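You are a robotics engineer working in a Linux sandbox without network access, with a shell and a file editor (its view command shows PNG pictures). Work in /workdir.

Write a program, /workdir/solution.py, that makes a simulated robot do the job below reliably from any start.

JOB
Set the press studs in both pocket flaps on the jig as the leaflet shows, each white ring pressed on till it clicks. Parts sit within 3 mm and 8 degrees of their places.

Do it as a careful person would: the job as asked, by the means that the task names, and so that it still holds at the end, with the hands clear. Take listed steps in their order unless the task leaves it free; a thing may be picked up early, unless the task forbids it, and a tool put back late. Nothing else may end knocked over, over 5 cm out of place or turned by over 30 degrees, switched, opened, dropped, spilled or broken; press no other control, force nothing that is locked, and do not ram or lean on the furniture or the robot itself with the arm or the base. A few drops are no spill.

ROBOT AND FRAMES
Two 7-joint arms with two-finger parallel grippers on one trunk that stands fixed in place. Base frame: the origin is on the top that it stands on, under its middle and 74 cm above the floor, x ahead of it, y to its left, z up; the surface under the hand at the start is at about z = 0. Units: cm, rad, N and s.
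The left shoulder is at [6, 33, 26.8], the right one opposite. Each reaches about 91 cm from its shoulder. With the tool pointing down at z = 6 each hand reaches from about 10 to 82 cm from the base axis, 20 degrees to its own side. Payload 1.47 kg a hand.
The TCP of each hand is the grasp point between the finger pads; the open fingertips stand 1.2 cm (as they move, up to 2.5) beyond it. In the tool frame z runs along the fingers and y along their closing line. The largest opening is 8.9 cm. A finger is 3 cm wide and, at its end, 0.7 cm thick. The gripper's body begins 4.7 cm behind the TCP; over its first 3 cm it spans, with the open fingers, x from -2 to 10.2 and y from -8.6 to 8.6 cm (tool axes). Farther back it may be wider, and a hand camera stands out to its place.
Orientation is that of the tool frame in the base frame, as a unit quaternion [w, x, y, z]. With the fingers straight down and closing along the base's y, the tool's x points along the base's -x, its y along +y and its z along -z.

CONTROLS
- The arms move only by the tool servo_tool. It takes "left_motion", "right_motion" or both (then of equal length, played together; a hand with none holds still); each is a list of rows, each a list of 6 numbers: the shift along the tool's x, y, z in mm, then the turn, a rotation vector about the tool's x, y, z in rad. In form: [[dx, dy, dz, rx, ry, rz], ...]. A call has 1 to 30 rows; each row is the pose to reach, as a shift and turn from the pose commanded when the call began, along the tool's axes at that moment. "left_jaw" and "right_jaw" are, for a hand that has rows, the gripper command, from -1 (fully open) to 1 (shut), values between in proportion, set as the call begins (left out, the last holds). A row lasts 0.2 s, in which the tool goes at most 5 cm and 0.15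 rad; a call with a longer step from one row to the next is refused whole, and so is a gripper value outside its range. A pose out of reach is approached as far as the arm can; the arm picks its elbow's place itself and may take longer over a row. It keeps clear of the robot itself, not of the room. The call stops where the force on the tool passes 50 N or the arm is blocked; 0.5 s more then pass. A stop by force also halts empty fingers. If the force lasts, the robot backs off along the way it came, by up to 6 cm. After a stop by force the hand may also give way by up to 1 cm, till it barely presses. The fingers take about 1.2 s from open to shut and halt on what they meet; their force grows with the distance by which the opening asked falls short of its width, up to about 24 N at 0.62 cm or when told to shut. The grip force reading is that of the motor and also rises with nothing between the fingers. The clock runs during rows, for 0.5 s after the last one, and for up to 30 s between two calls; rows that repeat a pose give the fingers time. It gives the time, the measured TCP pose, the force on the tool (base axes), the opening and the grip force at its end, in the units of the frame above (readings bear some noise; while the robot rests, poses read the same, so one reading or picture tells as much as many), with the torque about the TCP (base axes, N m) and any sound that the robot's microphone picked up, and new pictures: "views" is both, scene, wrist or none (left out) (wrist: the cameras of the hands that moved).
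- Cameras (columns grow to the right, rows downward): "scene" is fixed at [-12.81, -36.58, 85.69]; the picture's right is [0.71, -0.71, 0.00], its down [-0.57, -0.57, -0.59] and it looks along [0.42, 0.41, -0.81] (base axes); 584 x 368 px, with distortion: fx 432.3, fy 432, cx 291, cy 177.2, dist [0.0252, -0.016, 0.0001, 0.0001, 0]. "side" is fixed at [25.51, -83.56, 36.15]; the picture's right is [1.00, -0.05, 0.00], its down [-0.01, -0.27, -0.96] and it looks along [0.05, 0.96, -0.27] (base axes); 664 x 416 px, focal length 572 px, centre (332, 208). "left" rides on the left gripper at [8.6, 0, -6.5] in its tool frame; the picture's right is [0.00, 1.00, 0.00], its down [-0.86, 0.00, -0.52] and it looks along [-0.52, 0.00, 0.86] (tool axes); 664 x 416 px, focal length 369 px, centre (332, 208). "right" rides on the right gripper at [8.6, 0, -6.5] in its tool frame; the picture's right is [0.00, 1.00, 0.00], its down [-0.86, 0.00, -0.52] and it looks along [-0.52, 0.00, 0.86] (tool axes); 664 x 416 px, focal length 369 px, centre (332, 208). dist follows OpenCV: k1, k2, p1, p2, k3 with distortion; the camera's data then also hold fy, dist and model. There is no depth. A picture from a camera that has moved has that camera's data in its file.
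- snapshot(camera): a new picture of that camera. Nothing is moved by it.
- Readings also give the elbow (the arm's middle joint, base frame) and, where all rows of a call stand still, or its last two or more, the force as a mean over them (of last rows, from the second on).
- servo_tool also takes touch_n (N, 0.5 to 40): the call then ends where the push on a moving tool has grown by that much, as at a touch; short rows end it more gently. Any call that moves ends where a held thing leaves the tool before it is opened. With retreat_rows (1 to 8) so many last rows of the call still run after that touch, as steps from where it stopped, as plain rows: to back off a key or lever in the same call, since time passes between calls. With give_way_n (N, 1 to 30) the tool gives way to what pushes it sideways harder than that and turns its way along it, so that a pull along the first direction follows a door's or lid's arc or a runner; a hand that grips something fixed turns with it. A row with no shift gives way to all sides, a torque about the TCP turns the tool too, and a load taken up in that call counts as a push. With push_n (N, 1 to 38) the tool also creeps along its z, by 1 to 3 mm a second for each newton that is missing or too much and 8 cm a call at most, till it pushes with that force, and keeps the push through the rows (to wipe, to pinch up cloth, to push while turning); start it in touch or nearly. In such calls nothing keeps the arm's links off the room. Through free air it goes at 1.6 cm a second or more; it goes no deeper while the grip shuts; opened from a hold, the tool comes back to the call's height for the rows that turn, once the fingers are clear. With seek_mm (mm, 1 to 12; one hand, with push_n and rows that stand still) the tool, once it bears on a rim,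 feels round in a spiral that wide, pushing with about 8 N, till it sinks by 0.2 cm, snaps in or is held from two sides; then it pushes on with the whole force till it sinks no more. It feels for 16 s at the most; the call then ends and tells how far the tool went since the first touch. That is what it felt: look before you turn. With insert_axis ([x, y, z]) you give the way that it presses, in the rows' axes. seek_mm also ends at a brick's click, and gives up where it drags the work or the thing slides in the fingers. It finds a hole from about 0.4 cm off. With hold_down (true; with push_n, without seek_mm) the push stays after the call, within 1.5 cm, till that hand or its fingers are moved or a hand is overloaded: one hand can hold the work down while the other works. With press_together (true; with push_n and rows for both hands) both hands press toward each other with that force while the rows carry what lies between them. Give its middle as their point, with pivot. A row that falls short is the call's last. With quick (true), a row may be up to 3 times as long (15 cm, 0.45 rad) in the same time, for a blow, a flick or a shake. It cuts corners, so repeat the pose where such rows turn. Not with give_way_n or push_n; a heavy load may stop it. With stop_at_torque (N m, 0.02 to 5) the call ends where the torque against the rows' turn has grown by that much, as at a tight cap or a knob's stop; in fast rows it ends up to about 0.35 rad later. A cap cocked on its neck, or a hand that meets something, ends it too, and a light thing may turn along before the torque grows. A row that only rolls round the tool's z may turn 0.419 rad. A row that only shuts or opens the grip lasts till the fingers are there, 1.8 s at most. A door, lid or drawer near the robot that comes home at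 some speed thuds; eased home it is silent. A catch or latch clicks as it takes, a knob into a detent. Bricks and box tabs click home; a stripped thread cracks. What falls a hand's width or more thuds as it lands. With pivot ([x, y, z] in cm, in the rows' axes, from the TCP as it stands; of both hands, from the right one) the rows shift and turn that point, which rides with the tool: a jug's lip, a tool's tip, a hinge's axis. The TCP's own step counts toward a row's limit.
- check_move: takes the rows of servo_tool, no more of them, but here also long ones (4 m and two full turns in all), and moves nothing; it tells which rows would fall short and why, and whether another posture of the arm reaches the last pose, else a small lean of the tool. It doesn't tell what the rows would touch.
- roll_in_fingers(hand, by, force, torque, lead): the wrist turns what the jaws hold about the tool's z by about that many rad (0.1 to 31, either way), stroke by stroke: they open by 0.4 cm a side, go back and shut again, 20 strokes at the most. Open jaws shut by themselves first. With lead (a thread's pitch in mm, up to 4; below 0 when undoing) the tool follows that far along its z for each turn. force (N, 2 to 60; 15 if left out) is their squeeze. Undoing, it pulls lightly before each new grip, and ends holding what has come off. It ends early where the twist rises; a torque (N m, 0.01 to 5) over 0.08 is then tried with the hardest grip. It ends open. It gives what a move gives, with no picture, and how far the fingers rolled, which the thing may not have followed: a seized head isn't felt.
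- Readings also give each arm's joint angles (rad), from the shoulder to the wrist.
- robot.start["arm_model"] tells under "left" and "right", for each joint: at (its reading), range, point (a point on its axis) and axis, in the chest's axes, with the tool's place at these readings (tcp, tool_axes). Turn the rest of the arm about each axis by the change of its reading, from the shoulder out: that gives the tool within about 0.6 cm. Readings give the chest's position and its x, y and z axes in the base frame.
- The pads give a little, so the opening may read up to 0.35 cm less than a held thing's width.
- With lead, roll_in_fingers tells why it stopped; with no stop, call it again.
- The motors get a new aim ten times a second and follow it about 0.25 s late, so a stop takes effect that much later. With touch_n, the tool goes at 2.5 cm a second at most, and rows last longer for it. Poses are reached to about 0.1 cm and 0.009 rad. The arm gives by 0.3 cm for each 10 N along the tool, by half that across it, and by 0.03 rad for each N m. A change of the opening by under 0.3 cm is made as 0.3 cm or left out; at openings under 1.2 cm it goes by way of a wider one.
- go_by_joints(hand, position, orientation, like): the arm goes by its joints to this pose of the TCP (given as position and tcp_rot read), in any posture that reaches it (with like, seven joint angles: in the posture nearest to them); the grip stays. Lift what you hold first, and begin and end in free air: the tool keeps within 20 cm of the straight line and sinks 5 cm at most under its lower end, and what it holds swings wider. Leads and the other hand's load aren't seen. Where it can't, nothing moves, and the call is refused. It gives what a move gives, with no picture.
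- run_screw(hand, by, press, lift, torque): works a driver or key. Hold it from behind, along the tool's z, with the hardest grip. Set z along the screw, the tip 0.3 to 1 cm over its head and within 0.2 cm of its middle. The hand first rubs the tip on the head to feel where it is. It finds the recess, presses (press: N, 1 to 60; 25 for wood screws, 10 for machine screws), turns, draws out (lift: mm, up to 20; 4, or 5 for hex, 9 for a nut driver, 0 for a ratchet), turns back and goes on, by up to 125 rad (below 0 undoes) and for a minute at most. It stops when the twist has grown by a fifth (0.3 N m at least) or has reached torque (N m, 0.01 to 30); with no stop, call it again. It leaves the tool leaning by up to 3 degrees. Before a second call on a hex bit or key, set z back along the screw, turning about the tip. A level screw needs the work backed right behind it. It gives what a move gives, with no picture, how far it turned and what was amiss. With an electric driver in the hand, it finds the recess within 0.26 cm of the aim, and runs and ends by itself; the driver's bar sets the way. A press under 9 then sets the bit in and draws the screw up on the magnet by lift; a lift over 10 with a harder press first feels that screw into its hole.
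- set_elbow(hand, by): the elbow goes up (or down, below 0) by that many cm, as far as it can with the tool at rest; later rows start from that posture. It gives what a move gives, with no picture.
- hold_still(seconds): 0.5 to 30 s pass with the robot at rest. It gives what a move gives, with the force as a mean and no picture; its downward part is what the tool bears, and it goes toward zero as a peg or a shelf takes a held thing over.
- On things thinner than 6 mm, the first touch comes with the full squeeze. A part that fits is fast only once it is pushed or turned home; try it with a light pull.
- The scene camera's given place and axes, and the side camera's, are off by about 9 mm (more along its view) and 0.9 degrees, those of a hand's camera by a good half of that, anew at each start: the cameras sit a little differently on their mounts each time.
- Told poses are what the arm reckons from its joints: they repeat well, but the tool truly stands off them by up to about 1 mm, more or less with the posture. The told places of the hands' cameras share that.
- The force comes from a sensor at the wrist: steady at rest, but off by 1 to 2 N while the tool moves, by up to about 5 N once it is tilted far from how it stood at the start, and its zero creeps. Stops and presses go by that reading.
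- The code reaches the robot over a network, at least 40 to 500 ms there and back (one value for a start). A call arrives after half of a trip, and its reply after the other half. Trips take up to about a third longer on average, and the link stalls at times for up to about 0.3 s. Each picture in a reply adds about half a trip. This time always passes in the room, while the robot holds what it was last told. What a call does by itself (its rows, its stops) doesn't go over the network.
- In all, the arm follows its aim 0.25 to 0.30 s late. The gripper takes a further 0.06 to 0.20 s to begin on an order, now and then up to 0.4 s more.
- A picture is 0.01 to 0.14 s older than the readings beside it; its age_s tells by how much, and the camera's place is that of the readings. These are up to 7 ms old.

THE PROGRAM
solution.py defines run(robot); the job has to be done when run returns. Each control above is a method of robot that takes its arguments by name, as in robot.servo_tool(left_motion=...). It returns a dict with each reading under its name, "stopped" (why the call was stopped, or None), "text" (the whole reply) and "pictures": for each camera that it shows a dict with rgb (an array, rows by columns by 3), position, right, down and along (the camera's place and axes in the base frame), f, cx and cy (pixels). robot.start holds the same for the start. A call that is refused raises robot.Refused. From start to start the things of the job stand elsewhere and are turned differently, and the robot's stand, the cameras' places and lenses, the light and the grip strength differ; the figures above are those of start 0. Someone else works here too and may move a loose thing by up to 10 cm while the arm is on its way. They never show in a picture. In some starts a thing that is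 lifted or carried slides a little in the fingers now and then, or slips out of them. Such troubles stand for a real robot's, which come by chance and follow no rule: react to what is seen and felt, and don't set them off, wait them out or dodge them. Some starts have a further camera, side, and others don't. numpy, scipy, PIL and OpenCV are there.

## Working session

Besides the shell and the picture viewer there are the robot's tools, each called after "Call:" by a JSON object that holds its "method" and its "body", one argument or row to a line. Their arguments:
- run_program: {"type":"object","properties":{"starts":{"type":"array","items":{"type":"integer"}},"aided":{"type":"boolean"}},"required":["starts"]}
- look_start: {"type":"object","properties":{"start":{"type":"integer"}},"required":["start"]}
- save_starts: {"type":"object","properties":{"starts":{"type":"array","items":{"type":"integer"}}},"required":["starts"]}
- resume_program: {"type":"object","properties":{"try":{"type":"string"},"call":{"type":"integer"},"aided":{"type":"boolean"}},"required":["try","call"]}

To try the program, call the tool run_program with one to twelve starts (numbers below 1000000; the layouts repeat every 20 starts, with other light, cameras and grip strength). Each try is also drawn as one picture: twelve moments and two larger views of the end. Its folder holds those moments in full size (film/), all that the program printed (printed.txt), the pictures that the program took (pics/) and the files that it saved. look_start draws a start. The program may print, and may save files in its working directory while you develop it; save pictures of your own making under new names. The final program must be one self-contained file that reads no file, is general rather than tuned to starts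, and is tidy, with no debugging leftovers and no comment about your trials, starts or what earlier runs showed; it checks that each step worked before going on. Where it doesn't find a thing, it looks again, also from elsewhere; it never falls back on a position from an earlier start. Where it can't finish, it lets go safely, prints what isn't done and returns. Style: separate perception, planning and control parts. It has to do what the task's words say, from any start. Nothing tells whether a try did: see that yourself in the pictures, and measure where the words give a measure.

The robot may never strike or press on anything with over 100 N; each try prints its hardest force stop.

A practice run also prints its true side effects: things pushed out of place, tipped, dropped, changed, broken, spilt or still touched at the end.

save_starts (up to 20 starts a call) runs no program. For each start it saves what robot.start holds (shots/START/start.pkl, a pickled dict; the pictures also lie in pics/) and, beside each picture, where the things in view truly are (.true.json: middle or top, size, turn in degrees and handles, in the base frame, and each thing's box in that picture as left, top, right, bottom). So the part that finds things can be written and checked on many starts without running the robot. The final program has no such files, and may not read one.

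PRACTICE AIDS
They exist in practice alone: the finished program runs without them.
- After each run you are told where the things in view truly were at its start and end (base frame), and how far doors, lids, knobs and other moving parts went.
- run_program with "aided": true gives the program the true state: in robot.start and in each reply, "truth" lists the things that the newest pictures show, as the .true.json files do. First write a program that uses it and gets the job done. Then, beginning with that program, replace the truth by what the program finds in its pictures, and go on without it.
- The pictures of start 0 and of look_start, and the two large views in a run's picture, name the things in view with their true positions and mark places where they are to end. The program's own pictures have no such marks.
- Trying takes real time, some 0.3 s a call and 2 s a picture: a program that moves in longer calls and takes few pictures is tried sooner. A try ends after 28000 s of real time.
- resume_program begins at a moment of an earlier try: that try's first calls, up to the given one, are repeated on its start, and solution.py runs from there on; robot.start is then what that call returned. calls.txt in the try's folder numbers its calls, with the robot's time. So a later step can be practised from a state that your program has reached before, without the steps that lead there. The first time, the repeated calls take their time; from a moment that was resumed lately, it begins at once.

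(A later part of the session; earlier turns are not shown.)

```bash
cd /workdir; cat src/a_head.py src/b_model.py src/c_perception.py
```

```text
"""Sets the press studs in both pocket flaps: caps into the dies, flaps over the prongs, rings pressed on.

Lengths are in cm, angles in rad, forces in N. A pose is a 4 x 4 matrix in the base frame.
"""
import copy
from contextlib import suppress
from itertools import product

import cv2
import numpy as np
from scipy.ndimage import gaussian_filter1d, map_coordinates
from scipy.spatial.transform import Rotation


# ======================================================================================================
# Geometry
# ======================================================================================================

def wrap(angle):
    return (angle + np.pi) % (2 * np.pi) - np.pi


def make_pose(position=(0, 0, 0), turn=(0, 0, 0)):
    pose = np.eye(4)
    pose[:3, :3] = Rotation.from_rotvec(turn).as_matrix()
    pose[:3, 3] = position
    return pose


def level_pose(position, yaw=0.0):
    return make_pose(position, (0, 0, yaw))


def pose_step(origin, pose):
    """Shift and rotation vector that lead from origin to pose, in origin's axes."""
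    step = np.linalg.solve(origin, pose)
    return np.r_[step[:3, 3], Rotation.from_matrix(step[:3, :3]).as_rotvec()]


def stepped(pose, step):
    return pose @ make_pose(step[:3], step[3:])


def apply(pose, points):
    return np.asarray(points, float) @ pose[:3, :3].T + pose[:3, 3]


def yaw_of(pose):
    """Turn about the vertical, read from the y axis so that a lean about that axis does not change it."""
    return np.arctan2(-pose[0, 1], pose[1, 1])


def tilt_of(pose):
    return np.arccos(np.clip(pose[2, 2], -1, 1))


def distance(a, b):
    """Distance seen from above."""
    return np.hypot(a[0] - b[0], a[1] - b[1])


def tool_pose(position, yaw, lean=0.0, bank=0.0):
    """Fingers down. At yaw 0 they close along y, the camera toward the robot; lean raises the camera's side."""
    return level_pose(position, yaw) @ make_pose(turn=(bank, 0, 0)) @ make_pose(turn=(0, np.pi + lean, 0))


def lean_of(tool):
    return np.arctan2(tool[2, 0], -tool[2, 2])


def bank_of(tool):
    return np.arcsin(tool[2, 1])


def shifted(pose, shift):
    return make_pose(shift) @ pose


def at_least(pose, height):
    return shifted(pose, (0, 0, max(height - pose[2, 3], 0)))


def box(xs, ys, zs):
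    return np.array([(x, y, z) for x in xs for y in ys for z in zs], float)


def circle(radius, z, centre=(0, 0), corners=36):
    angles = np.arange(corners) * 2 * np.pi / corners
    return np.c_[centre[0] + radius * np.cos(angles), centre[1] + radius * np.sin(angles), np.full(corners, z)]


def lathe(*profile):
    return np.vstack([circle(radius, z) for radius, z in profile])


# ======================================================================================================
# The things, by their dimensions
# ======================================================================================================

FULL_OPENING = 8.89

# The jig's frame lies on the bench under the middle of its plate, x pointing from the dies to their stops.
BOARD_TOP, PLATE_TOP, DIE_TOP = 0.9, 2.3, 3.5
DIE_ROWS = (3.2, -5.2)
HOLE_SPAN = 3.2
DIES = [(x, y) for x in DIE_ROWS for y in (HOLE_SPAN, -HOLE_SPAN)]
FLAP_RAILS = [(11, 19), (11, -19)]

# A cap's frame lies in the middle of its head, z along the prong. A ring's lies in its middle, z toward the
# grooved face. A flap's lies in its middle, x toward the straight edge.
CAP_RADIUS, CAP_BOTTOM, CAP_FACE, CAP_TIP, PRONG_RADIUS = 0.99, -0.25, 0.08, 1.15, 0.24
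RING_RADIUS, RING_HALF = 0.945, 0.39
FLAP_HALF_WIDTH, FLAP_HALF_LENGTH, FLAP_HALF, FLAP_HOLES = 2.935, 6.72, 0.12, -1.215
FLAP_CORNERS = [(x, side * y) for side in (1, -1)
                for x, y in ((FLAP_HALF_WIDTH, FLAP_HALF_LENGTH), (-0.165, FLAP_HALF_LENGTH), (-FLAP_HALF_WIDTH, 3.81))]

SEAT_HEIGHT = {'cap': 3.55, 'ring': 4.28, 'flap': 3.74}


class Outline:
    """Convex solids whose common outline shows as a step in a colour channel.

    Polarity is +1 where the channel is higher outside, -1 where it is higher inside, 0 where it may be either.
    Face is +1 or -1 for an outline that shows only from that side along the thing's z.
    """

    def __init__(self, solids, channel, polarity, face=0):
        self.solids, self.channel, self.polarity, self.face = solids, channel, polarity, face


def rest_solids(x, y):
    ys = np.sign(y) * np.array([3.0, 6.38])
    return [box((x + 2.79, x + 4.32), ys, (PLATE_TOP, 3.58)), box((x + 4.32, x + 4.78), ys, (PLATE_TOP, 4.1))]


def prong_solid(foot):
    return lathe((PRONG_RADIUS, foot), (PRONG_RADIUS, 0.85), (0.1, CAP_TIP))


SHAPES = {
    'jig': ([Outline([solid for die in DIES for solid in rest_solids(*die)], 'light', 1)]
            + [Outline([circle(1.3, DIE_TOP, die)], 'light', 0) for die in DIES]),
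    'cap': [Outline([lathe((0.3, CAP_BOTTOM), (0.7, -0.19), (CAP_RADIUS, -0.08), (CAP_RADIUS, CAP_FACE)),
                     prong_solid(CAP_FACE)], 'blue', -1)],
    'prong': [Outline([prong_solid(0.3)], 'blue', -1)],
    'ring': [Outline([lathe((RING_RADIUS, -RING_HALF), (RING_RADIUS, 0.31), (0.87, RING_HALF))], 'light', 0),
             Outline([circle(0.69, RING_HALF)], 'light', 1, face=1),
             Outline([circle(0.40, 0.28)], 'light', -1, face=1),
             Outline([circle(0.275, 0.28)], 'light', 1, face=1),
             Outline([circle(0.325, -RING_HALF)], 'light', 1, face=-1)],
    'flap': ([Outline([np.array([(x, y, z) for x, y in FLAP_CORNERS for z in (-FLAP_HALF, FLAP_HALF)])], 'red', -1)]
             + [Outline([circle(0.24, 0, (FLAP_HOLES, y))], 'red', 1) for y in (HOLE_SPAN, -HOLE_SPAN)]),
}


def fingertip_reach(opening):
    """How far the fingertips stand beyond the TCP."""
    return np.interp(opening, [0, 0.8, 2, 3.1, 4.4, 5.8, 7.3, 8.9], [2.43, 2.49, 2.5, 2.45, 2.35, 2.13, 1.76, 1.23])


class Body:
    """A thing at a pose. Slack tells how far the pose may be off, along and about its own axes.

    Support is the share of its outline that pictures bear out, evidence the points borne out less the others.
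    """

    def __init__(self, kind, pose, slack=(0, 0, 0, 0, 0, 0), support=0.0):
        self.kind, self.pose, self.slack = kind, pose, np.array(slack, float)
        self.support, self.evidence = support, 0

    @property
    def position(self):
        return self.pose[:3, 3]

    @property
    def solids(self):
        return [apply(self.pose, solid) for solid in SHAPES[self.kind][0].solids]

    @property
    def underside(self):
        """How far below its position it rests."""
        return self.position[2] - np.vstack(self.solids)[:, 2].min()


# ======================================================================================================
# Perception
# ======================================================================================================

MOUNT_SLACK = np.array([0.5, 0.5, 0.8, 0.01, 0.01, 0.01])
JIG_SLACK = (1, 1, 0, 0, 0, 0.1)
CLEAR_STEP = 0.03
EDGE_TOLERANCE = {'light': 1.0, 'red': 1.5, 'blue': 1.7}
FLAP_RED, CAP_CONTRAST = 0.75, 0.25
LEVEL_TILTS = {'cap': [0], 'ring': [0, np.pi]}
LEANING_TILTS = {'cap': np.radians([30, 80, 131]), 'ring': np.radians([30, 90, 150])}
MOST_TILT = {'cap': 2.6, 'ring': np.inf, 'flap': 0.9}


class View:
    """A hand camera's picture. Mount is that camera's correction, shared by all of its pictures."""

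    def __init__(self, picture, mount, tool, opening):
        self.mount, self.tool = mount, tool
        axes = Rotation.from_matrix(np.transpose([picture['right'], picture['down'], picture['along']]))
        self.told = make_pose(picture['position'], axes.as_rotvec())
        self.focal, self.centre = picture['f'], np.array([picture['cx'], picture['cy']]) - 0.5
        self.clear = self._beside_fingers(picture['rgb'].shape[:2], opening)
        self.channels = self._channels(picture['rgb'].astype(np.float32), self.clear > 0)

    @staticmethod
    def _channels(rgb, clear):
        """Redness with the flap's stitches closed, blueness up to a cap's and none in glare, lightness, whiteness."""
        red = np.log((rgb[..., 0] + 8) / (rgb[..., 1] + 8))
        red = cv2.morphologyEx(red, cv2.MORPH_CLOSE, cv2.getStructuringElement(cv2.MORPH_ELLIPSE, (7, 7)))
        red -= np.median(red[clear])
        balanced = rgb / np.median(rgb[clear & (red < FLAP_RED / 2)], axis=0)
        blue = np.minimum(np.log(balanced + 0.3) @ np.float32([-0.75, -0.75, 1.5]), 0.5) * (rgb[..., 0] < 250)
        return {'red': red, 'blue': blue, 'light': balanced.mean(axis=2), 'white': balanced.min(axis=2)}

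    def _beside_fingers(self, shape, opening):
        mask = np.ones(shape, np.uint8)
        tip = fingertip_reach(opening)
        for side in (-1, 1):
            inner = side * opening / 2
            for part in (box((-1.65, 1.65), (inner - side * 0.2, inner + side * 1.0), (-2, tip + 0.2)),
                         box((-1.8, 1.8), (inner, inner + side * 2.6), (-3, tip - 1.9))):
                cv2.fillConvexPoly(mask, cv2.convexHull(self.project(apply(self.tool, part)).astype(np.int32)), 0)
        mask[:4], mask[-4:], mask[:, :4], mask[:, -4:] = 0, 0, 0, 0
        return mask

    def hiding(self, solids, margin=0):
        """The same view with these solids blanked out, and so many pixels around them."""
        view = copy.copy(self)
        view.clear = self.clear.copy()
        for solid in solids:
            hull = cv2.convexHull(np.round(self.project(solid)).astype(np.int32))
            cv2.fillConvexPoly(view.clear, hull, 0)
            cv2.polylines(view.clear, [hull], True, 0, 1 + 2 * margin)
        return view

    @property
    def camera(self):
        return stepped(self.told, self.mount)

    def project(self, points):
        camera = self.camera
        local = (points - camera[:3, 3]) @ camera[:3, :3]
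        return self.centre + self.focal * local[..., :2] / np.maximum(local[..., 2:], 0.5)

    def at_height(self, pixels, z):
        """The points at that height which these pixels show."""
        camera = self.camera
        flat = (np.asarray(pixels, float) - self.centre) / self.focal
        rays = np.concatenate([flat, np.ones_like(flat[..., :1])], axis=-1) @ camera[:3, :3].T
        return camera[:3, 3] + rays * (z - camera[2, 3]) / np.minimum(rays[..., 2:], -0.05)

    def sample(self, image, pixels):
        return map_coordinates(image, [pixels[..., 1], pixels[..., 0]], order=1, mode='nearest')

    def shows(self, pixels):
        return self.sample(self.clear.astype(np.float32), pixels) > 0.99


class TopView:
    """A view redrawn as seen from straight above, true to scale (points per cm) at one height."""

    def __init__(self, view, z, scale):
        self.view, self.scale = view, scale
        rows, columns = view.clear.shape
        corners = view.at_height([(0, 0), (columns, 0), (0, rows), (columns, rows)], z)[:, :2]
        span = 1.3 * (view.camera[2, 3] - z)
        low = np.maximum(corners.min(axis=0), view.camera[:2, 3] - span)
        high = np.minimum(corners.max(axis=0), view.camera[:2, 3] + span)
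        xs, ys = np.meshgrid(np.arange(low[0], high[0], 1 / scale), np.arange(low[1], high[1], 1 / scale))
        self.points = np.stack([xs, ys, np.full_like(xs, z)], axis=-1)
        self.pixels = view.project(self.points)
        self.blur = max(0.5 * view.focal / (view.camera[2, 3] - z) / scale, 0.3)
        self.shown = view.shows(self.pixels)
        self.light = np.where(self.shown, self.image('light'), np.float32(1))

    def image(self, channel):
        return self.view.sample(cv2.GaussianBlur(self.view.channels[channel], (0, 0), self.blur), self.pixels)

    def most_on(self, image, loop):
        """For each point, the image's highest value on a closed line that is given relative to it."""
        corners = np.round(loop[:, :2] * self.scale).astype(np.int32)
        half = np.abs(corners).max()
        return cv2.dilate(image, cv2.polylines(np.zeros((2 * half + 1,) * 2, np.uint8), [corners + half], True, 1))

    def peaks(self, score, least):
        return (score == cv2.dilate(score, np.ones((15, 15), np.uint8))) & (score > least) & self.shown

    def draw(self, solids, half):
        """A template that is 1 on these solids, which lie about the origin, and 0 elsewhere."""
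        template = np.zeros((2 * half + 1, 2 * half + 1), np.float32)
        for solid in solids:
            corners = np.round(16 * (solid[:, :2] * self.scale + half)).astype(np.int32)
            cv2.fillConvexPoly(template, cv2.convexHull(corners), 1, shift=4)
        return template

    def match(self, template):
        """How well a template, centred on each point, correlates with the lightness."""
        half = len(template) // 2
        padded = cv2.copyMakeBorder(self.light, half, half, half, half, cv2.BORDER_CONSTANT, value=1)
        softened = cv2.GaussianBlur(template.astype(np.float32), (0, 0), 0.9)
        return cv2.matchTemplate(padded, softened, cv2.TM_CCOEFF_NORMED)


def spot_jig(view):
    """The empty jig, roughly, by the pattern of its dark rests on its bright plate; support is how well that fits."""
    top = TopView(view, 3.6, 4)
    top.light = np.minimum(top.light, 1.3)
    choices = []
    for yaw in np.radians(np.arange(-45, 46, 3)):
        turned = level_pose((0, 0, 0), yaw)
        plate = top.draw([apply(turned, box((-8.3, 8.3), (-8, 8), (0,)))], 44)
        rests = top.draw([apply(turned, np.vstack(rest_solids(*die))) for die in DIES], 44)
        _, score, _, (column, row) = cv2.minMaxLoc(top.match(plate - 2.4 * rests))
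        choices.append(Body('jig', level_pose(top.points[row, column] * [1, 1, 0], yaw), support=score))
    return max(choices, key=lambda choice: choice.support)


def distinct(bodies):
    """Of bodies at the same place, the first."""
    return [body for k, body in enumerate(bodies) if nearest(bodies[:k], body.position, 1.4) is None]


def spot_caps(view, z):
    """Blue patches of a cap's size. The lower level catches a cap that glare has made pale."""
    blue, caps = cv2.GaussianBlur(view.channels['blue'], (0, 0), 1), []
    for level, least_area in ((0.27, 0.6), (0.17, 1.5)):
        mask = cv2.morphologyEx((blue > level) * view.clear, cv2.MORPH_CLOSE, np.ones((5, 5), np.uint8))
        for contour in cv2.findContours(mask, cv2.RETR_EXTERNAL, cv2.CHAIN_APPROX_NONE)[0]:
            rim = view.at_height(contour[:, 0], z)[:, :2].astype(np.float32)
            moments = cv2.moments(rim)
            if least_area < moments['m00'] < 5.5 and np.ptp(rim, axis=0).max() < 3.6:
                middle = (moments['m10'] / moments['m00'], moments['m01'] / moments['m00'], z)
                caps.append(Body('cap', level_pose(middle)))
    return distinct(caps)


def lying_rings(top):
    """Rings by the bands of their grooved face, or by the hole in their plain face."""
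    radius = np.hypot(*np.mgrid[-14:15, -14:15]) / top.scale
    grooved = np.select([radius < 0.27, radius < 0.42, radius < 0.69, radius < 0.96], [0.1, 0.9, 0.65, 1.0], 0.45)
    face, tint = circle(0.6, 0), np.maximum(top.image('red'), top.image('blue'))
    holed = (-top.most_on(-top.light, face) > np.maximum(1.25 * top.light, 0.7)) & (top.most_on(tint, face) < 0.2)
    points = [*top.points[top.peaks(top.match(grooved), 0.55)],
              *top.points[top.peaks(top.match(radius[6:-6, 6:-6] > 0.32) * holed, 0.68)]]
    return [Body('ring', level_pose(point - [0, 0, RING_HALF])) for point in points]


def standing_rings(top):
    """Rings on their edge, by a bar that is whiter than all around it."""
    white = cv2.GaussianBlur(np.where(top.shown, top.image('white'), np.float32(9)), (0, 0), 0.7)
    corners, yaws = np.array([(1, 1, 0), (1, -1, 0), (-1, -1, 0), (-1, 1, 0)]), np.radians(np.arange(0, 180, 15))
    ratios = []
    for yaw in yaws:
        bar, around = (apply(level_pose((0, 0, 0), yaw), corners * size) for size in ((0.12, 0.55, 0), (0.72, 1.3, 0)))
        ratios.append(-top.most_on(-white, bar) / np.maximum(top.most_on(white, around), 0.8))
    peaks = top.peaks(np.max(ratios, axis=0), 1.07)
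    return [Body('ring', level_pose(point - [0, 0, RING_RADIUS], yaw) @ make_pose(turn=(0, np.pi / 2, 0)))
            for point, yaw in zip(top.points[peaks], yaws[np.argmax(ratios, axis=0)[peaks]])]


def spot_rings(view, z):
    top = TopView(view, z + RING_HALF, 12)
    return distinct(lying_rings(top) + standing_rings(top))


def spot_flaps(view, z):
    """Lays a flap's shape over what is red, one flap after the other; support is the share of it that is red."""
    top = TopView(view, z, 3)
    votes = np.where(top.image('red') > FLAP_RED, 1, -1).astype(np.float32) * top.shown
    flaps = []
    for _ in DIE_ROWS:
        choices = []
        for yaw in np.radians(np.arange(0, 360, 6)):
            shape = top.draw(Body('flap', level_pose((0, 0, 0), yaw)).solids, 23)
            tally = cv2.filter2D(votes, -1, shape / shape.sum(), borderType=cv2.BORDER_CONSTANT)
            _, share, _, (column, row) = cv2.minMaxLoc(tally)
            choices.append(Body('flap', level_pose(top.points[row, column], yaw), support=share))
        flap = max(choices, key=lambda choice: choice.support)
        if flap.support > 0.25:
            flaps.append(flap)
            local = apply(np.linalg.inv(flap.pose), top.points)
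            votes[(np.abs(local[..., :2]) < [FLAP_HALF_WIDTH + 0.7, FLAP_HALF_LENGTH + 1]).all(axis=2)] = 0
    return flaps


SPOTTERS = {'cap': spot_caps, 'flap': spot_flaps, 'ring': spot_rings}


def nearest(bodies, place, within):
    bodies = [body for body in bodies if distance(body.position, place) < within]
    return min(bodies, key=lambda body: distance(body.position, place), default=None)


def inside(pixels, hull, margin):
    """Which pixels lie within a convex hull, as OpenCV orders it, grown by a margin."""
    edges = np.roll(hull, -1, axis=0) - hull
    normals = edges[:, ::-1] * [1, -1] / np.maximum(np.linalg.norm(edges, axis=1, keepdims=True), 1e-9)
    return (np.einsum('pek,ek->pe', pixels[:, None] - hull, normals) < margin).all(axis=1)


def hull_of(pixels):
    return cv2.convexHull(pixels.astype(np.float32), returnPoints=False)[:, 0]


def outline_points(view, pose, outline, covers):
    """Evenly spread points on the visible part of an outline: in the body's frame, as pixels, and their normals."""
    corners = [view.project(apply(pose, solid)) for solid in outline.solids]
    loops = [hull_of(pixels) for pixels in corners]
    hulls = [pixels[loop] for pixels, loop in zip(corners, loops)]
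    parts = []
    for solid, loop, hull in zip(outline.solids, loops, hulls):
        edges = np.roll(hull, -1, axis=0) - hull
        lengths = np.maximum(np.linalg.norm(edges, axis=1), 1e-9)
        ends = np.cumsum(lengths)
        along = np.arange(1, ends[-1], max(2.5, ends[-1] / 150))
        k = np.searchsorted(ends, along)
        share = 1 - (ends[k] - along) / lengths[k]
        points = solid[loop[k]] + share[:, None] * (solid[np.roll(loop, -1)[k]] - solid[loop[k]])
        pixels = view.project(apply(pose, points))
        normals = edges[k, ::-1] * [1, -1] / lengths[k, None]
        keep = view.shows(pixels) & ((lengths[k] < 12) | (np.minimum(share, 1 - share) * lengths[k] > 3))
        for other in [h for h in hulls if h is not hull] + covers:
            keep &= ~inside(pixels + normals, other, 1.0)
        parts.append((points[keep], pixels[keep], normals[keep]))
    return [np.concatenate(column) for column in zip(*parts)]


def find_steps(view, outline, pixels, normals, reach):
    """Along each normal, the offset and the strength of the clearest step within reach pixels."""
    offsets = np.arange(-reach - 1, reach + 1.01, 0.25)
    sideways = normals[:, None, None, ::-1] * [1, -1] * np.array([-1, 0, 1])[:, None]
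    grid = pixels[:, None, None] + normals[:, None, None] * offsets[:, None, None] + sideways
    profiles = view.sample(view.channels[outline.channel], grid).mean(axis=2)
    slopes = 4 * gaussian_filter1d(profiles, 2.5, axis=1, order=1, mode='nearest')
    slopes = slopes * outline.polarity if outline.polarity else np.abs(slopes)
    slopes *= view.shows(grid[:, :, 1])
    peak = np.argmax((slopes * (1 - 0.4 * (offsets / (reach + 1)) ** 2))[:, 4:-4], axis=1) + 4
    before, top, after = (slopes[np.arange(len(peak)), peak + shift] for shift in (-1, 0, 1))
    fine = np.clip(0.5 * (before - after) / np.minimum(before - 2 * top + after, -1e-9), -1, 1)
    return offsets[peak] + 0.25 * fine, top


def match_edges(view, body, covers, reach):
    """Pairs the body's outline with steps in the picture: points, where they are seen, normals, strengths."""
    hulls = [pixels[hull_of(pixels)] for pixels in map(view.project, covers)]
    sight = np.linalg.solve(body.pose, view.camera)[:3, 3]
    outlines = [outline for outline in SHAPES[body.kind]
                if not outline.face or outline.face * sight[2] > 0.35 * np.linalg.norm(sight)]
    parts = []
    for outline in [outline for outline in outlines if outline.polarity or reach <= 7] or outlines:
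        points, pixels, normals = outline_points(view, body.pose, outline, hulls)
        if body.kind == 'jig':
            bare = view.sample(view.channels['red'], pixels) < FLAP_RED / 2
            points, pixels, normals = points[bare], pixels[bare], normals[bare]
        offsets, strengths = find_steps(view, outline, pixels, normals, reach)
        parts.append((points, pixels + offsets[:, None] * normals, normals, strengths))
    return [np.concatenate(column) for column in zip(*parts)]


def fit(bodies, views, reaches, mount=None):
    """Moves the bodies, and the mount if given, till their outlines lie on the edges in the views.

    Bodies come from the lowest to the highest: each may be hidden by the later ones.
    """
    guesses = [body.pose for body in bodies]
    slack = np.concatenate([body.slack for body in bodies] + [MOUNT_SLACK * (mount is not None)])
    free = np.flatnonzero(slack)
    state = np.zeros(len(slack))
    if mount is not None:
        state[-6:] = mount

    def misses(state, matches):
        for k, (body, guess) in enumerate(zip(bodies, guesses)):
            body.pose = stepped(guess, state[6 * k:6 * k + 6])
        if mount is not None:
            mount[:] = state[-6:]
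        return [((view.project(apply(body.pose, points)) - seen) * normals).sum(axis=1)
                for view, body, points, seen, normals, _ in matches]

    for reach in reaches:
        matches = []
        for k, body in enumerate(bodies):
            above = [solid for other in bodies[k + 1:] for solid in other.solids]
            matches += [(view, body, *match_edges(view, body, above, reach)) for view in views]
        trust = np.clip(np.concatenate([match[-1] for match in matches]) / CLEAR_STEP - 0.5, 0, 1)
        for _ in range(3):
            miss = np.concatenate(misses(state, matches))
            nudges = 1e-3 * np.diag(slack)[free]
            slopes = np.array([np.concatenate(misses(state + nudge, matches)) - miss for nudge in nudges]) * 1e3
            weights = 0.25 * trust / (1 + (miss / max(0.6, reach / 3)) ** 2)
            pull = (slopes * weights) @ miss + state[free] / slack[free]
            state[free] -= slack[free] * np.linalg.solve((slopes * weights) @ slopes.T + np.eye(len(free)), pull)
        final = misses(state, matches)
    for body in bodies:
        tolerance = EDGE_TOLERANCE[SHAPES[body.kind][0].channel]
        hits = np.concatenate([(np.abs(miss) < tolerance) & (match[-1] > CLEAR_STEP)
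                               for miss, match in zip(final, matches) if match[1] is body])
        body.support, body.evidence = hits.sum() / max(len(hits), 12), 2 * hits.sum() - len(hits)


def contrast(body, view):
    """How much higher the body's colour channel is within its outline than just around it."""
    within = view.clear - view.hiding(body.solids).clear
    around = view.hiding(body.solids, 1).clear - view.hiding(body.solids, 4).clear
    channel = view.channels[SHAPES[body.kind][0].channel]
    return np.median(channel[within > 0]) - np.median(channel[around > 0]) if within.any() and around.any() else 0.0


def has_colour(body, views):
    """A cap has to be bluer than its surroundings, since its outline alone also fits an empty die."""
    return body.kind != 'cap' or any(contrast(body, view) > CAP_CONTRAST for view in views)


def crossing(rays):
    """The point nearest to rays that are given as an origin and one more point."""
    matrix, total = np.zeros((3, 3)), np.zeros(3)
    for origin, point in rays:
        direction = (point - origin) / np.linalg.norm(point - origin)
        across = np.eye(3) - np.outer(direction, direction)
        matrix, total = matrix + across, total + across @ origin
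    return np.linalg.solve(matrix, total)


def measure(spots, views):
    """The pose of a loose thing that was spotted in each of the views; None if no pose explains them.

    Of poses that fit alike, a level one is preferred.
    """
    kind = spots[0].kind
    if kind == 'flap':
        view, spot = max(zip(views, spots), key=lambda pair: pair[1].support)
        bodies = [Body(kind, level_pose(view.at_height(view.project(spot.position), z), yaw_of(spot.pose) + turn),
                       (1, 1, 1, 0.2, 0.2, 0.2)) for z in (1.5, 3, 4.5) for turn in (0, np.pi)]
        reaches = (30, 20, 12, 7, 4, 2)
    else:
        middle = crossing([(view.camera[:3, 3], spot.position) for view, spot in zip(views, spots)])
        bodies = [Body(kind, make_pose(middle, (0, tilt, 0)), (0.5, 0.5, 0.5, 0, 0, 0)) for tilt in LEVEL_TILTS[kind]]
        bodies += [Body(kind, level_pose(middle, yaw) @ make_pose(turn=(0, tilt, 0)), (0.5, 0.5, 0.5, 0.3, 0.3, 0))
                   for tilt in LEANING_TILTS[kind] for yaw in np.arange(8) * np.pi / 4]
        reaches = (7, 7, 4, 3, 2)
    for body in bodies:
        fit([body], views, reaches)
    likely = [body for body in bodies
              if body.support > 0.6 and tilt_of(body.pose) < MOST_TILT[kind] and has_colour(body, views)]
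    return max(likely, key=lambda body: body.evidence * (1 if body.slack[3] else 1.15), default=None)


def refind(kind, pose, views, slack, reach=6):
    """The thing as it is seen at about that pose."""
    body = Body(kind, pose, slack)
    fit([body], views, (reach, (reach + 2) // 2, 3, 2))
    return body
```

```bash
cd /workdir; cat src/d_planning.py src/e_control.py
```

```text
# ======================================================================================================
# Planning
# ======================================================================================================

SIDES = {'right': -1, 'left': 1}
EASY_ROLL, MOST_ROLL = 2.2, 2.75
CARRY_HEIGHT = 9.0
SURVEY_HEIGHT, SURVEY_LEAN = 26.0, 0.54
NEAREST_REACH, FARTHEST_REACH, WRIST_BEHIND_TCP = 19.8, 70.8, 24.7
UPRIGHT = np.radians(12)
WIDE_OPENING = 8.0
ALL_YAWS = np.radians(np.arange(-180, 180, 10))
RELEASE_LEANS = np.radians(np.arange(-26, 58))

# Where the camera looks straight down from (x, y, tool yaw): over the bench, and in the jig's frame.
BENCH_STATIONS = [(37, -5, 0), (37, -20, 0), (32, 8, -1.0), (45, -5, -2.6), (27, -12, 0), (27, 10, -1.6)]
JIG_STATIONS = [(10, 0, 0), (-7, 0, 0), (0, 20, -1.6), (12, 0, -2.6), (5, -20, 0), (-8, 15, -2.4), (-6, -14, -1.6),
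                (15, 18, -1.6), (15, -18, -1.6), (0.5, 0, -1.6)]
# Views of the jig (turn from its front, offset of the TCP beyond it, height).
CALIBRATION_VIEWS = [(2.6, 0, 15), (2.6, 5, 10), (1.3, 3, 11), (0, 5, 10), (0, 0, 16)]
INSPECTION_VIEWS = [(0, 1.5, 15), (1.3, 1.5, 15)]


def shoulder(side):
    return np.array([6.0, 33.0 * SIDES[side]])


def bearing(side, position):
    x, y = np.asarray(position)[:2] - shoulder(side)
    return np.arctan2(y, x)


def wrist_roll(side, position, yaw):
    """About the last joint's angle. It ends at pi, where the camera points at the arm's own shoulder."""
    return wrap(SIDES[side] * (yaw - bearing(side, position)) - np.pi)


def yaw_for_roll(side, position, roll):
    return bearing(side, position) + SIDES[side] * (roll + np.pi)


def easy_yaw(side, position, yaw):
    roll = wrist_roll(side, position, yaw)
    return yaw if abs(roll) < EASY_ROLL else yaw_for_roll(side, position, -EASY_ROLL)


def upright_joints(side, tool):
    return [float(-SIDES[side] * bearing(side, wrist_of(tool))), 0, 0, 2.2, 0, 0.9, float(tool_roll(side, tool))]


def wrist_of(tool):
    return apply(tool, (0, 0, -WRIST_BEHIND_TCP))


def overreach(side, wrist):
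    """By how much the wrist would be too near its shoulder or too far from it."""
    span = distance(wrist, shoulder(side))
    return max(NEAREST_REACH - span, span - FARTHEST_REACH, 0)


def sides_for(place):
    """The arms that may reach a place, in the order in which to try them."""
    return sorted((side for side in SIDES if overreach(side, place) < 10), key=lambda side: overreach(side, place))


def tool_roll(side, tool):
    return wrist_roll(side, wrist_of(tool), yaw_of(tool))


def arc_path(side, start, goal, last_joint):
    """The wrist's way round the shoulder that keeps the last joint in its range, as a function on 0..1."""
    def polar(tool):
        wrist = wrist_of(tool)
        return np.array([distance(wrist, shoulder(side)), bearing(side, wrist), tool[2, 3], tool_roll(side, tool),
                         lean_of(tool), bank_of(tool)])

    first = polar(start)
    first[3] = last_joint + wrap(first[3] - last_joint)
    change = polar(goal) - first

    def path(share):
        radius, angle, z, roll, lean, bank = first + share * change
        wrist = shoulder(side) + radius * np.array([np.cos(angle), np.sin(angle)])
        tool = tool_pose((0, 0, z), yaw_for_roll(side, wrist, roll), lean, bank)
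        return shifted(tool, (*(wrist - wrist_of(tool)[:2]), 0))

    return path


def view_pose(side, place, yaw, beyond, height, lean=0.0):
    """The tool at that height and so far beyond the place, as seen from its camera."""
    position = np.r_[place[:2], height]
    for _ in range(3):
        yaw = easy_yaw(side, position, yaw)
        position = np.array([place[0] + beyond * np.cos(yaw), place[1] + beyond * np.sin(yaw), height])
    return tool_pose(position, yaw, lean)


def survey_pose(side, place, yaw):
    """The camera looking straight down at the place, turned as near to that yaw as leaves the arm unfolded."""
    tools = [view_pose(side, place, -SIDES[side] * yaw + turn, 4.0, SURVEY_HEIGHT, SURVEY_LEAN)
             for turn in (0, 0.8, -0.8, 1.6, -1.6, 2.4, -2.4)]
    return max(tools, key=lambda tool: min(distance(wrist_of(tool), shoulder(side)), 30))


def park_pose(side):
    return tool_pose((38, 27 * SIDES[side], 50), SIDES[side])


def gripper_points(*openings):
    """Points on the fingers at each opening, and on the hand, its camera and the wrist, in the tool's frame."""
    parts = [box(np.linspace(1, 10.2, 4), np.linspace(0, 8.6, 4), (-4.7, -7.7)),
             box((-2,), np.linspace(0, 8.6, 12), (-4.7, -6.2, -7.7)), box((11.5,), (0, 3), (-6.5, -10))]
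    for opening in openings:
        tip, inner = fingertip_reach(opening), opening / 2
        end = box(np.linspace(-1.5, 1.5, 11), (inner, inner + 0.35, inner + 0.7), (tip,))
        edges = box((-1.5, 1.5), (inner, inner + 0.7), tip - np.arange(0.3, 3.4, 0.3))
        rib = box((-0.8, -0.3, 0.3, 0.8), (inner + 1.05, inner + 1.4), (tip - 0.68, tip - 2))
        parts += [end, edges, rib, box((-1.5, 0, 1.5), (inner + 1.6,), (tip - 4.2,))]
    half = np.vstack(parts)
    return np.vstack([half, half * [1, -1, 1]] + [circle(5.5, z, corners=12) for z in (-9, -15, -21, -27)])


class Site:
    """What stands on the bench, as upright blocks with rounded corners."""

    # In the jig's frame: x, y, half length, half width, radius around that, top.
    FIXED = ([(5, 0, 16, 30, 0, BOARD_TOP), (0, 0, 7.9, 7.6, 0.8, PLATE_TOP)]
             + [(x, y, 0, 0, 1.3, DIE_TOP) for x, y in DIES]
             + [(x + 3.55, np.sign(y) * 4.69, 0.77, 1.69, 0, 3.58) for x, y in DIES]
             + [(x + 4.55, np.sign(y) * 4.69, 0.23, 1.69, 0, 4.15) for x, y in DIES]
             + [(x, y, 0, 0, 0.8, 1.7) for x in (-5.5, 0.5) for y in (15.5, 21.5)]
             + [(x, y, 0, 0, 0.6, 1.5) for x in (-5.5, 0.5) for y in (-15.5, -21.5)]
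             + [(x + 0.6, y + end, 2.3, 0.6, 0.25, 2.3) for x, y in FLAP_RAILS for end in (-4.7, 4.7)])
    # In the base frame: the trunk's foot, its bracket and its pole, which leans back, and the arms' columns.
    ROBOT = ([(0, 0, 0, 0, 5, 8), (0, 0, 7.2, 3, 0, 11.3), (-1, 0, 0, 0, 3.2, 20), (-12, 0, 9, 0, 3, 90)]
             + [(*shoulder(side), 0, 0, radius, top) for side in SIDES for radius, top in ((7, 30), (9.5, 2.5))])
    # The leaflet leans back from behind the board.
    LEAFLET_FOOT, LEAFLET_SLOPE, LEAFLET_HALF_WIDTH = 22.3, 0.73, 27
    # In a flap's frame: x, y, yaw, half length, half width.
    FLAP = ([(0, 0, 0, FLAP_HALF_WIDTH, 3.81), (1.385, 0, 0, 1.55, FLAP_HALF_LENGTH)]
            + [(-0.825, side * 4.575, side * 0.81, 2.0, 1.0) for side in (1, -1)])

    def __init__(self, jig, things=()):
        self.jig = jig
        blocks = [(*apply(jig, (x, y, 0))[:2], yaw_of(jig), *size) for x, y, *size in self.FIXED]
        blocks += [(x, y, 0, *size) for x, y, *size in self.ROBOT]
        for thing in things:
            for solid in thing.solids:
                middle, top = solid.mean(axis=0), solid[:, 2].max()
                if thing.kind == 'flap':
                    blocks += [(*apply(thing.pose, (x, y, 0))[:2], yaw_of(thing.pose) + yaw, *size, 0.05, top)
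                               for x, y, yaw, *size in self.FLAP]
                else:
                    blocks.append((*middle[:2], 0, 0, 0, distance(solid.T, middle).max() + 0.12, top))
        self.blocks = np.array(blocks, float).T

    def _beside(self, points):
        """How far each point is from each block, seen from above."""
        x, y, yaw, half_length, half_width, radius, _ = self.blocks
        dx, dy = points[:, :1] - x, points[:, 1:2] - y
        along = np.abs(dx * np.cos(yaw) + dy * np.sin(yaw)) - half_length
        across = np.abs(dy * np.cos(yaw) - dx * np.sin(yaw)) - half_width
        return np.hypot(np.maximum(along, 0), np.maximum(across, 0)) - radius

    def _before_leaflet(self, points):
        x, y, z = apply(np.linalg.inv(self.jig), points).T
        return np.maximum(0.8 * (self.LEAFLET_FOOT + self.LEAFLET_SLOPE * z - x), np.abs(y) - self.LEAFLET_HALF_WIDTH)

    def height(self, points):
        return np.where(self._beside(np.atleast_2d(points)) <= 0, self.blocks[6], 0).max(axis=1)

    def room(self, points):
        """How far each point is from what stands higher than it."""
        return np.where(self.blocks[6] > points[:, 2:], self._beside(points), np.inf).min(axis=1)

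    def clearance(self, points):
        gaps = np.maximum(self._beside(points), points[:, 2:] - self.blocks[6])
        return min(gaps.min(), points[:, 2].min(), self._before_leaflet(points).min())

    def may_hold(self, place):
        """Whether a loose thing can lie there: not where the leaflet's drawings or the robot are."""
        ground = np.array([[place[0], place[1], 0.0]])
        tall = self.blocks[6] > 7
        return self._before_leaflet(ground)[0] > -1.5 and self._beside(ground)[0, tall].min() > 2.5

    def free_places(self, radius=3.0):
        """Flat, empty places on and before the board."""
        grid = apply(self.jig, box(np.arange(-17, 18, 1.5), np.arange(-26, 27, 1.5), (0,)))
        patch = np.vstack([circle(radius * share, 0, corners=16) for share in (0.3, 0.65, 1)])
        heights = self.height((grid[:, None] + patch).reshape(-1, 3)).reshape(len(grid), -1)
        grid[:, 2] = heights.max(axis=1)
        return grid[(np.ptp(heights, axis=1) == 0) & (grid[:, 2] <= BOARD_TOP)]


class Grasp:
    """The tool's pose, the opening to come with, the one to ask for, and the width of what is then held.

    A snatch only gets a stud out of a tight place: it may turn in the fingers, to any width.
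    """

    def __init__(self, tool, opening, squeeze, width, cost, snatch=False):
        self.tool, self.opening, self.squeeze, self.width, self.cost = tool, opening, squeeze, width, cost
        self.snatch = snatch

    def holds(self, opening):
        return opening > 0.12 if self.snatch else -0.17 < opening - self.width < 0.3


def pinch(point, yaw, lean, ahead, depth, width, bank=0.0):
    """The tool pose that has the point between its pads, so far toward the camera and so far in from the tips."""
    return tool_pose(point, yaw, lean, bank) @ make_pose((-ahead, 0, depth - fingertip_reach(width)))


# Ways to pinch a stud: the tool's lean in degrees, ahead, depth, the room between the fingers and it, and a cost.
# A prong is taken off centre, so that the camera still sees the head. Leaning pinches reach nearer and farther,
# and let the hand turn a fallen stud further round.
PRONG_PINCHES = [(0, 0.9, 0.32, 1.1, 0), (0, 1.05, 0.3, 0.8, 2), (0, 0.3, 0.3, 0.8, 4), (0, 0.8, 0.1, 0.7, 6),
                 (20, -1.15, 0.2, 1.1, 9), (-17, 1.15, 0.2, 1.1, 10)]
WALL_PINCHES = [(0, 0, 0.17, 1.1, 0), (0, 0.7, 0.1, 0.6, 3), (0, 0, 0, 0.6, 4), (0, 1.1, 0, 0.6, 6),
                (0, -1.1, 0, 0.6, 6), (20, -1.1, 0.1, 1.1, 11), (-17, 1.1, 0.1, 1.1, 12)]
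TURN_OVER_PINCHES = [(56, -1.33, 0.17, 1.1, -15)]
LEANING_PINCHES = [(0, ahead, depth, room, abs(ahead))
                   for ahead in (0, 0.6, -0.6, 1, -1) for depth, room in ((0.35, 0.85), (0.22, 0.65))]
LYING_PINCHES = [(lean, ahead, depth, room, cost - 8)
                 for lean, ahead, cost in ((-15, -0.1, 0), (-15, 0.4, 1), (-12, -0.5, 1), (-15, 1.0, 3), (-8, -1.0, 4))
                 for depth, room in ((0.35, 0.85), (0.22, 0.65))]
# Ways to put a fingertip on a stud: the opening, and where in the tool's y that fingertip is.
FINGERTIPS = [(0, 0)] + [(WIDE_OPENING, side * (WIDE_OPENING + 0.7) / 2) for side in (1, -1)]


def is_level(thing):
    return abs(thing.pose[2, 2]) > np.cos(UPRIGHT)


def stud_grasps(stud):
    """Pinches on a cap or ring. A tilted one is taken by its level diameter, about which the hand can right it."""
    tilt, point = tilt_of(stud.pose), stud.position
    width = 2 * (CAP_RADIUS if stud.kind == 'cap' else RING_RADIUS)
    facing = np.arctan2(stud.pose[1, 2], stud.pose[0, 2])
    if tilt < UPRIGHT and stud.kind == 'cap':
        point, width = apply(stud.pose, (0, 0, 0.6)), 2 * PRONG_RADIUS
        ways = [(yaw, 0, PRONG_PINCHES) for yaw in ALL_YAWS]
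    elif is_level(stud):
        ways = [(yaw, 0, WALL_PINCHES + TURN_OVER_PINCHES * int(tilt > UPRIGHT)) for yaw in ALL_YAWS]
    else:
        lying = int(tilt > np.radians(55))
        ends = (0, 12 * lying, LEANING_PINCHES), (np.pi, 0, LEANING_PINCHES + LYING_PINCHES * lying)
        ways = [(facing + turn + skew, extra + 8 * abs(skew), pinches)
                for skew in (0, 0.15, -0.15, 0.3, -0.3) for turn, extra, pinches in ends]
    return [Grasp(pinch(point, yaw, np.radians(lean), ahead, depth, width), width + room, 0, width, cost + extra)
            for yaw, extra, pinches in ways for lean, ahead, depth, room, cost in pinches]


def snatches(stud):
    """Pinches on whatever part of a stud stands highest; deep ones, and those across its thin side, come first."""
    points, grasps = np.vstack(stud.solids), []
    for yaw, depth in product(ALL_YAWS, (0.9, 0.6, 0.4, 0.25)):
        frame = level_pose((0, 0, points[:, 2].max() - depth), yaw)
        part = apply(np.linalg.inv(frame), points[points[:, 2] > frame[2, 3]])
        middle, width = apply(frame, (part.min(axis=0) + part.max(axis=0)) * [0.5, 0.5, 0]), np.ptp(part[:, 1])
        grasps += [Grasp(pinch(middle, yaw, 0, ahead, 0, width), max(width + 0.7, 1.3), 0, width,
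                         30 - 15 * depth + 4 * width + 2 * abs(ahead), snatch=True) for ahead in (0, 0.9, -0.9)]
    return grasps


def flap_grasps(flap):
    """Light pinches across the flap's width, square to its face."""
    width = 2 * FLAP_HALF_WIDTH
    tools = [flap.pose @ tool_pose((0, 0, 0), yaw) for yaw in (-np.pi / 2, np.pi / 2)]
    return [Grasp(pinch(flap.position, yaw_of(tool), lean_of(tool), ahead, depth, width, bank_of(tool)),
                  width + room, width - 0.23, width, cost + 2 * abs(ahead))
            for depth, room, cost in ((0.55, 1.3, 0), (0.55, 0.7, 1), (0.3, 0.7, 3), (0.15, 0.7, 10), (0, 0.7, 20))
            for ahead in np.arange(-4, 4.1, 0.25) for tool in tools]


def is_ready(held):
    """Whether a thing sits in the fingers so that it can go into its slot."""
    return tilt_of(held.pose) > np.pi - UPRIGHT and abs(held.position[0]) < 1.25


def effort(side, tool, now):
    """Grows with the wrist's way to this pose and near the arm's limits; infinite beyond the wrist's end stop."""
    roll = tool_roll(side, tool)
    if abs(roll) > MOST_ROLL:
        return np.inf
    way = abs(roll - tool_roll(side, now))
    beyond = overreach(side, wrist_of(tool))
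    return way + 4 * max(abs(roll) - EASY_ROLL, 0) + 3 * abs(roll * lean_of(tool)) + 20 * min(beyond, 1) + beyond


def crowding(gap):
    return 20 * max(0.35 - gap, 0) if gap > 0.03 else np.inf


def ranked(costs, choices):
    """The cheapest choices, then an ever thinner selection of the others."""
    order = [k for k in np.argsort(costs, kind='stable') if np.isfinite(costs[k])]
    return [choices[k] for rank, k in enumerate(order) if rank % (1 + rank // 8) == 0][:30]


def plan_grasps(site, side, now, thing):
    """The ways to take the thing that touch nothing else, the best first."""
    grasps = flap_grasps(thing) if thing.kind == 'flap' else stud_grasps(thing) + snatches(thing)
    costs = []
    for grasp in grasps:
        points = gripper_points(grasp.opening, (grasp.opening + grasp.width) / 2, grasp.width)
        costs.append(grasp.cost + crowding(site.clearance(apply(grasp.tool, points))) + effort(side, grasp.tool, now))
    return ranked(costs, grasps)


def plan_tracks(site, stud, heading):
    """The best ways for a stud to slide to where it has room: shifts for a step aside and a run, and a cost."""
    tracks = []
    for aside in np.arange(-1.2, 1.3, 0.15):
        shifts = apply(level_pose((0, 0, 0), heading), box(np.arange(0, 10, 0.5), (aside,), (0,)))
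        room = site.room(stud.position + shifts)
        falls = site.height(stud.position + shifts + shifts[1] - shifts[0]) < stud.position[2] - 1.1
        costs = (3 * np.cumsum(np.maximum(RING_RADIUS - room, 0)) + 30 * np.maximum(1.7 - room, 0) + 15 * falls
                 + 0.3 * np.linalg.norm(shifts, axis=1) + abs(aside))
        end = 2 + np.argmin(costs[2:])
        tracks.append((shifts[[0, end]], costs[end]))
    return sorted(tracks, key=lambda track: track[1])[:2]


def plan_drags(site, side, now, stud):
    """Ways to slide a stud free under a fingertip: the opening and the tool's poses, the first on the stud's top."""
    points, yaws = np.vstack(stud.solids), yaw_of(site.jig) + np.arange(8) * np.pi / 4
    top = points[points[:, 2] > points[:, 2].max() - 0.15].mean(axis=0)
    tracks = [track for heading in yaws for track in plan_tracks(site, stud, heading)]
    drags, costs = [], []
    for (opening, tip), yaw, ahead, aside in product(FINGERTIPS, yaws[::2], (0, 1.2), (0, 0.35, -0.35, 0.7, -0.7)):
        tool = pinch(top, yaw, 0, ahead, 0, opening) @ make_pose((0, aside - tip, 0))
        hand = apply(tool, gripper_points(opening))
        if site.clearance(hand) > 0:
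            for track, cost in tracks:
                gap = site.clearance(np.vstack([hand + shift for shift in (0, *np.linspace(*track, 7))]))
                drags.append((opening, [tool] + [shifted(tool, shift) for shift in track]))
                costs.append(cost + crowding(gap) + effort(side, tool, now) + 2 * ahead + 4 * abs(aside))
    return ranked(costs, drags)


def plan_looks(site, side, now, place, height, opening, taken):
    """Poses over the place whose cameras stand well apart from the views taken, the nearest first."""
    tools = [tool_pose(place, yaw, lean) @ make_pose((0, 0, -height)) for lean in (0, 0.35, -0.25) for yaw in ALL_YAWS]
    points = gripper_points(opening)
    return ranked([effort(side, tool, now) + 20 * abs(lean_of(tool))
                   if site.clearance(apply(tool, points)) > 1 and all(
                       abs(wrap(yaw_of(tool) - yaw_of(view.tool))) > 0.75 for view in taken) else np.inf
                   for tool in tools], tools)


def tool_for(pose, grip):
    """The tool pose that brings a thing, held at grip in the tool's frame, to that pose."""
    return pose @ np.linalg.inv(grip)


def plan_set_downs(site, side, now, held, opening):
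    """Tool poses that leave a held stud as upright as the hand can turn it, at best with room all round."""
    uprightness = np.sin(RELEASE_LEANS) * held.pose[0, 2] - np.cos(RELEASE_LEANS) * held.pose[2, 2]
    lean = RELEASE_LEANS[np.argmax(uprightness - 0.07 * np.abs(RELEASE_LEANS))] if uprightness.max() > -0.3 else 0.0
    points = np.vstack([gripper_points(opening), *held.solids])
    tools, costs = [], []
    places = [place for place in site.free_places() if 24 < distance(place, shoulder(side)) < 64]
    detours = [0.1 * distance(place, now[:3, 3]) + 6 * (site.clearance(place + circle(13.5, 6)) < 0.1)
               for place in places]
    for place, detour in [(places[k], detours[k]) for k in np.argsort(detours)[:60:2]]:
        for yaw in ALL_YAWS[::2]:
            tool = tool_pose(place, yaw, lean) @ make_pose(-held.position)
            tool[2, 3] += place[2] + 0.12 - apply(tool, points)[:, 2].min()
            hand = apply(tool, points)
            if site.clearance(hand) > 0.1 and site.clearance(hand[points[:, 2] < -4]) > 1.2:
                tools.append(tool)
                costs.append(detour + effort(side, tool, now))
    return ranked(costs, tools)


# ======================================================================================================
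# Control
# ======================================================================================================

class Setback(Exception):
    """A step did not work out; the job looks at how things stand and tries again."""


class OutOfReach(Setback):
    """This arm cannot get there; the other one may."""


class Arm:
    """One arm with its gripper and camera."""

    ROW_TURN = 0.13
    LEG_ROWS = 17
    GIVE = 0.038  # how far the commanded pose runs ahead of the tool for each newton

    def __init__(self, robot, side):
        self.robot, self.side = robot, side
        self.reply = robot.start
        self.aim = self.pose
        self.mount = np.zeros(6)
        self.calibrated = False

    def read(self, name):
        return self.reply[f'{self.side}_{name}']

    @property
    def pose(self):
        w, x, y, z = self.read('tcp_rot')
        return make_pose(self.read('position'), Rotation.from_quat([x, y, z, w]).as_rotvec())

    @property
    def opening(self):
        return self.read('opening')

    @property
    def twisted(self):
        return abs(self.read('joint angles')[2]) > 0.6

    def _rows(self, poses):
        rows, last_turn = [], np.zeros(3)
        for pose in poses:
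            shift, turn = np.split(pose_step(self.aim, pose), 2)
            if turn @ last_turn < -1:
                turn = turn * (1 - 2 * np.pi / np.linalg.norm(turn))
            rows.append([*(10 * shift).tolist(), *turn.tolist()])
            last_turn = turn
        return rows

    def _servo(self, poses, opening=None, **options):
        """Plays poses as rows. Rows count from the commanded pose, which is tracked against the readings."""
        options[f'{self.side}_motion'] = self._rows(poses)
        if opening is not None:
            options[f'{self.side}_jaw'] = float(np.clip(1 - 2 * opening / FULL_OPENING, -1, 1))
        try:
            self.reply = self.robot.servo_tool(**options)
        except self.robot.Refused as refusal:
            raise Setback(refusal) from refusal
        miss = pose_step(poses[-1], self.pose)
        shift, turn = np.linalg.norm(miss[:3]), np.linalg.norm(miss[3:])
        lost = self.reply['stopped'] or shift > 0.2 or turn > 0.02
        self.aim = self.pose if lost else stepped(poses[-1], 0.4 * miss)
        return not self.reply['stopped'] and shift < 0.8 and turn < 0.06

    def _path(self, goal):
        return arc_path(self.side, self.aim, goal, self.read('joint angles')[6])

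    def move(self, goal, opening=None, row_step=4.0):
        """Moves through free air, starting and ending gently."""
        path = self._path(goal)
        steps = np.array([pose_step(path(share), path(share + 0.1)) for share in np.arange(0, 0.95, 0.1)])
        length, turn = (10 * np.linalg.norm(part, axis=1).max() for part in (steps[:, :3], steps[:, 3:]))
        if length < 0.15 and turn < 0.02 and (opening is None or abs(opening - self.opening) < 0.3):
            return
        rows = max(length / row_step, turn / self.ROW_TURN, 0.5)
        legs = int(np.ceil(rows / self.LEG_ROWS))
        for leg in range(legs):
            t = np.linspace(0, 1, int(np.ceil(1.5 * rows / legs)) + 2)[1:]
            poses = [path((leg + s) / legs) for s in t * t * (3 - 2 * t)]
            if not self._servo(poses + poses[-1:], opening):
                raise Setback(self.reply['stopped'] or 'a pose was out of reach')

    def move_by_joints(self, goal):
        """Moves in the upright posture, with the elbow in the plane of shoulder and hand."""
        x, y, z, w = Rotation.from_matrix(goal[:3, :3]).as_quat().tolist()
        try:
            self.reply = self.robot.go_by_joints(hand=self.side, position=goal[:3, 3].tolist(),
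                                                 orientation=[w, x, y, z], like=upright_joints(self.side, goal))
        except self.robot.Refused:
            self.move(goal)
        else:
            self.aim = self.pose

    def reaches(self, *goals):
        """Whether the arm can go to the first goal and from there straight to the others."""
        path = self._path(goals[0])
        rows = self._rows([path(s) for s in np.linspace(0.1, 1, 10)] + list(goals[1:]))
        try:
            return 'every row is in reach' in self.robot.check_move(**{f'{self.side}_motion': rows})['text']
        except self.robot.Refused:
            return False

    def feel(self, goal, force, row_step=0.1):
        """Goes straight toward goal and stops at a touch; tells whether there was one."""
        step = pose_step(self.aim, goal)
        count = int(np.clip(np.ceil(np.linalg.norm(step[:3]) / row_step), 1, 29))
        poses = [stepped(self.aim, step * (k + 1) / count) for k in range(count)]
        self._servo(poses + poses[-1:], touch_n=force)
        return bool(self.reply['stopped'])

    def press(self, *forces):
        """Pushes down with one force after the other till something clicks, and eases off; tells whether it did."""
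        for force in forces:
            self._servo([self.aim] * 3, push_n=force)
            clicked = 'snap' in str(self.reply.get('heard'))
            if clicked:
                break
        self.aim = shifted(self.pose, (0, 0, -self.GIVE * self.read('contact_force')[2]))
        self._servo([self.pose] * 3)
        return clicked

    def set_fingers(self, opening):
        self._servo([self.aim], opening)

    def rise(self, height):
        """Goes straight up to that height, if below it."""
        if self.aim[2, 3] < height - 0.1:
            self.move(at_least(self.aim, height), row_step=1.5)

    def look(self):
        picture = self.robot.snapshot(camera=self.side)['pictures'][self.side]
        return View(picture, self.mount, self.pose, self.opening)
```

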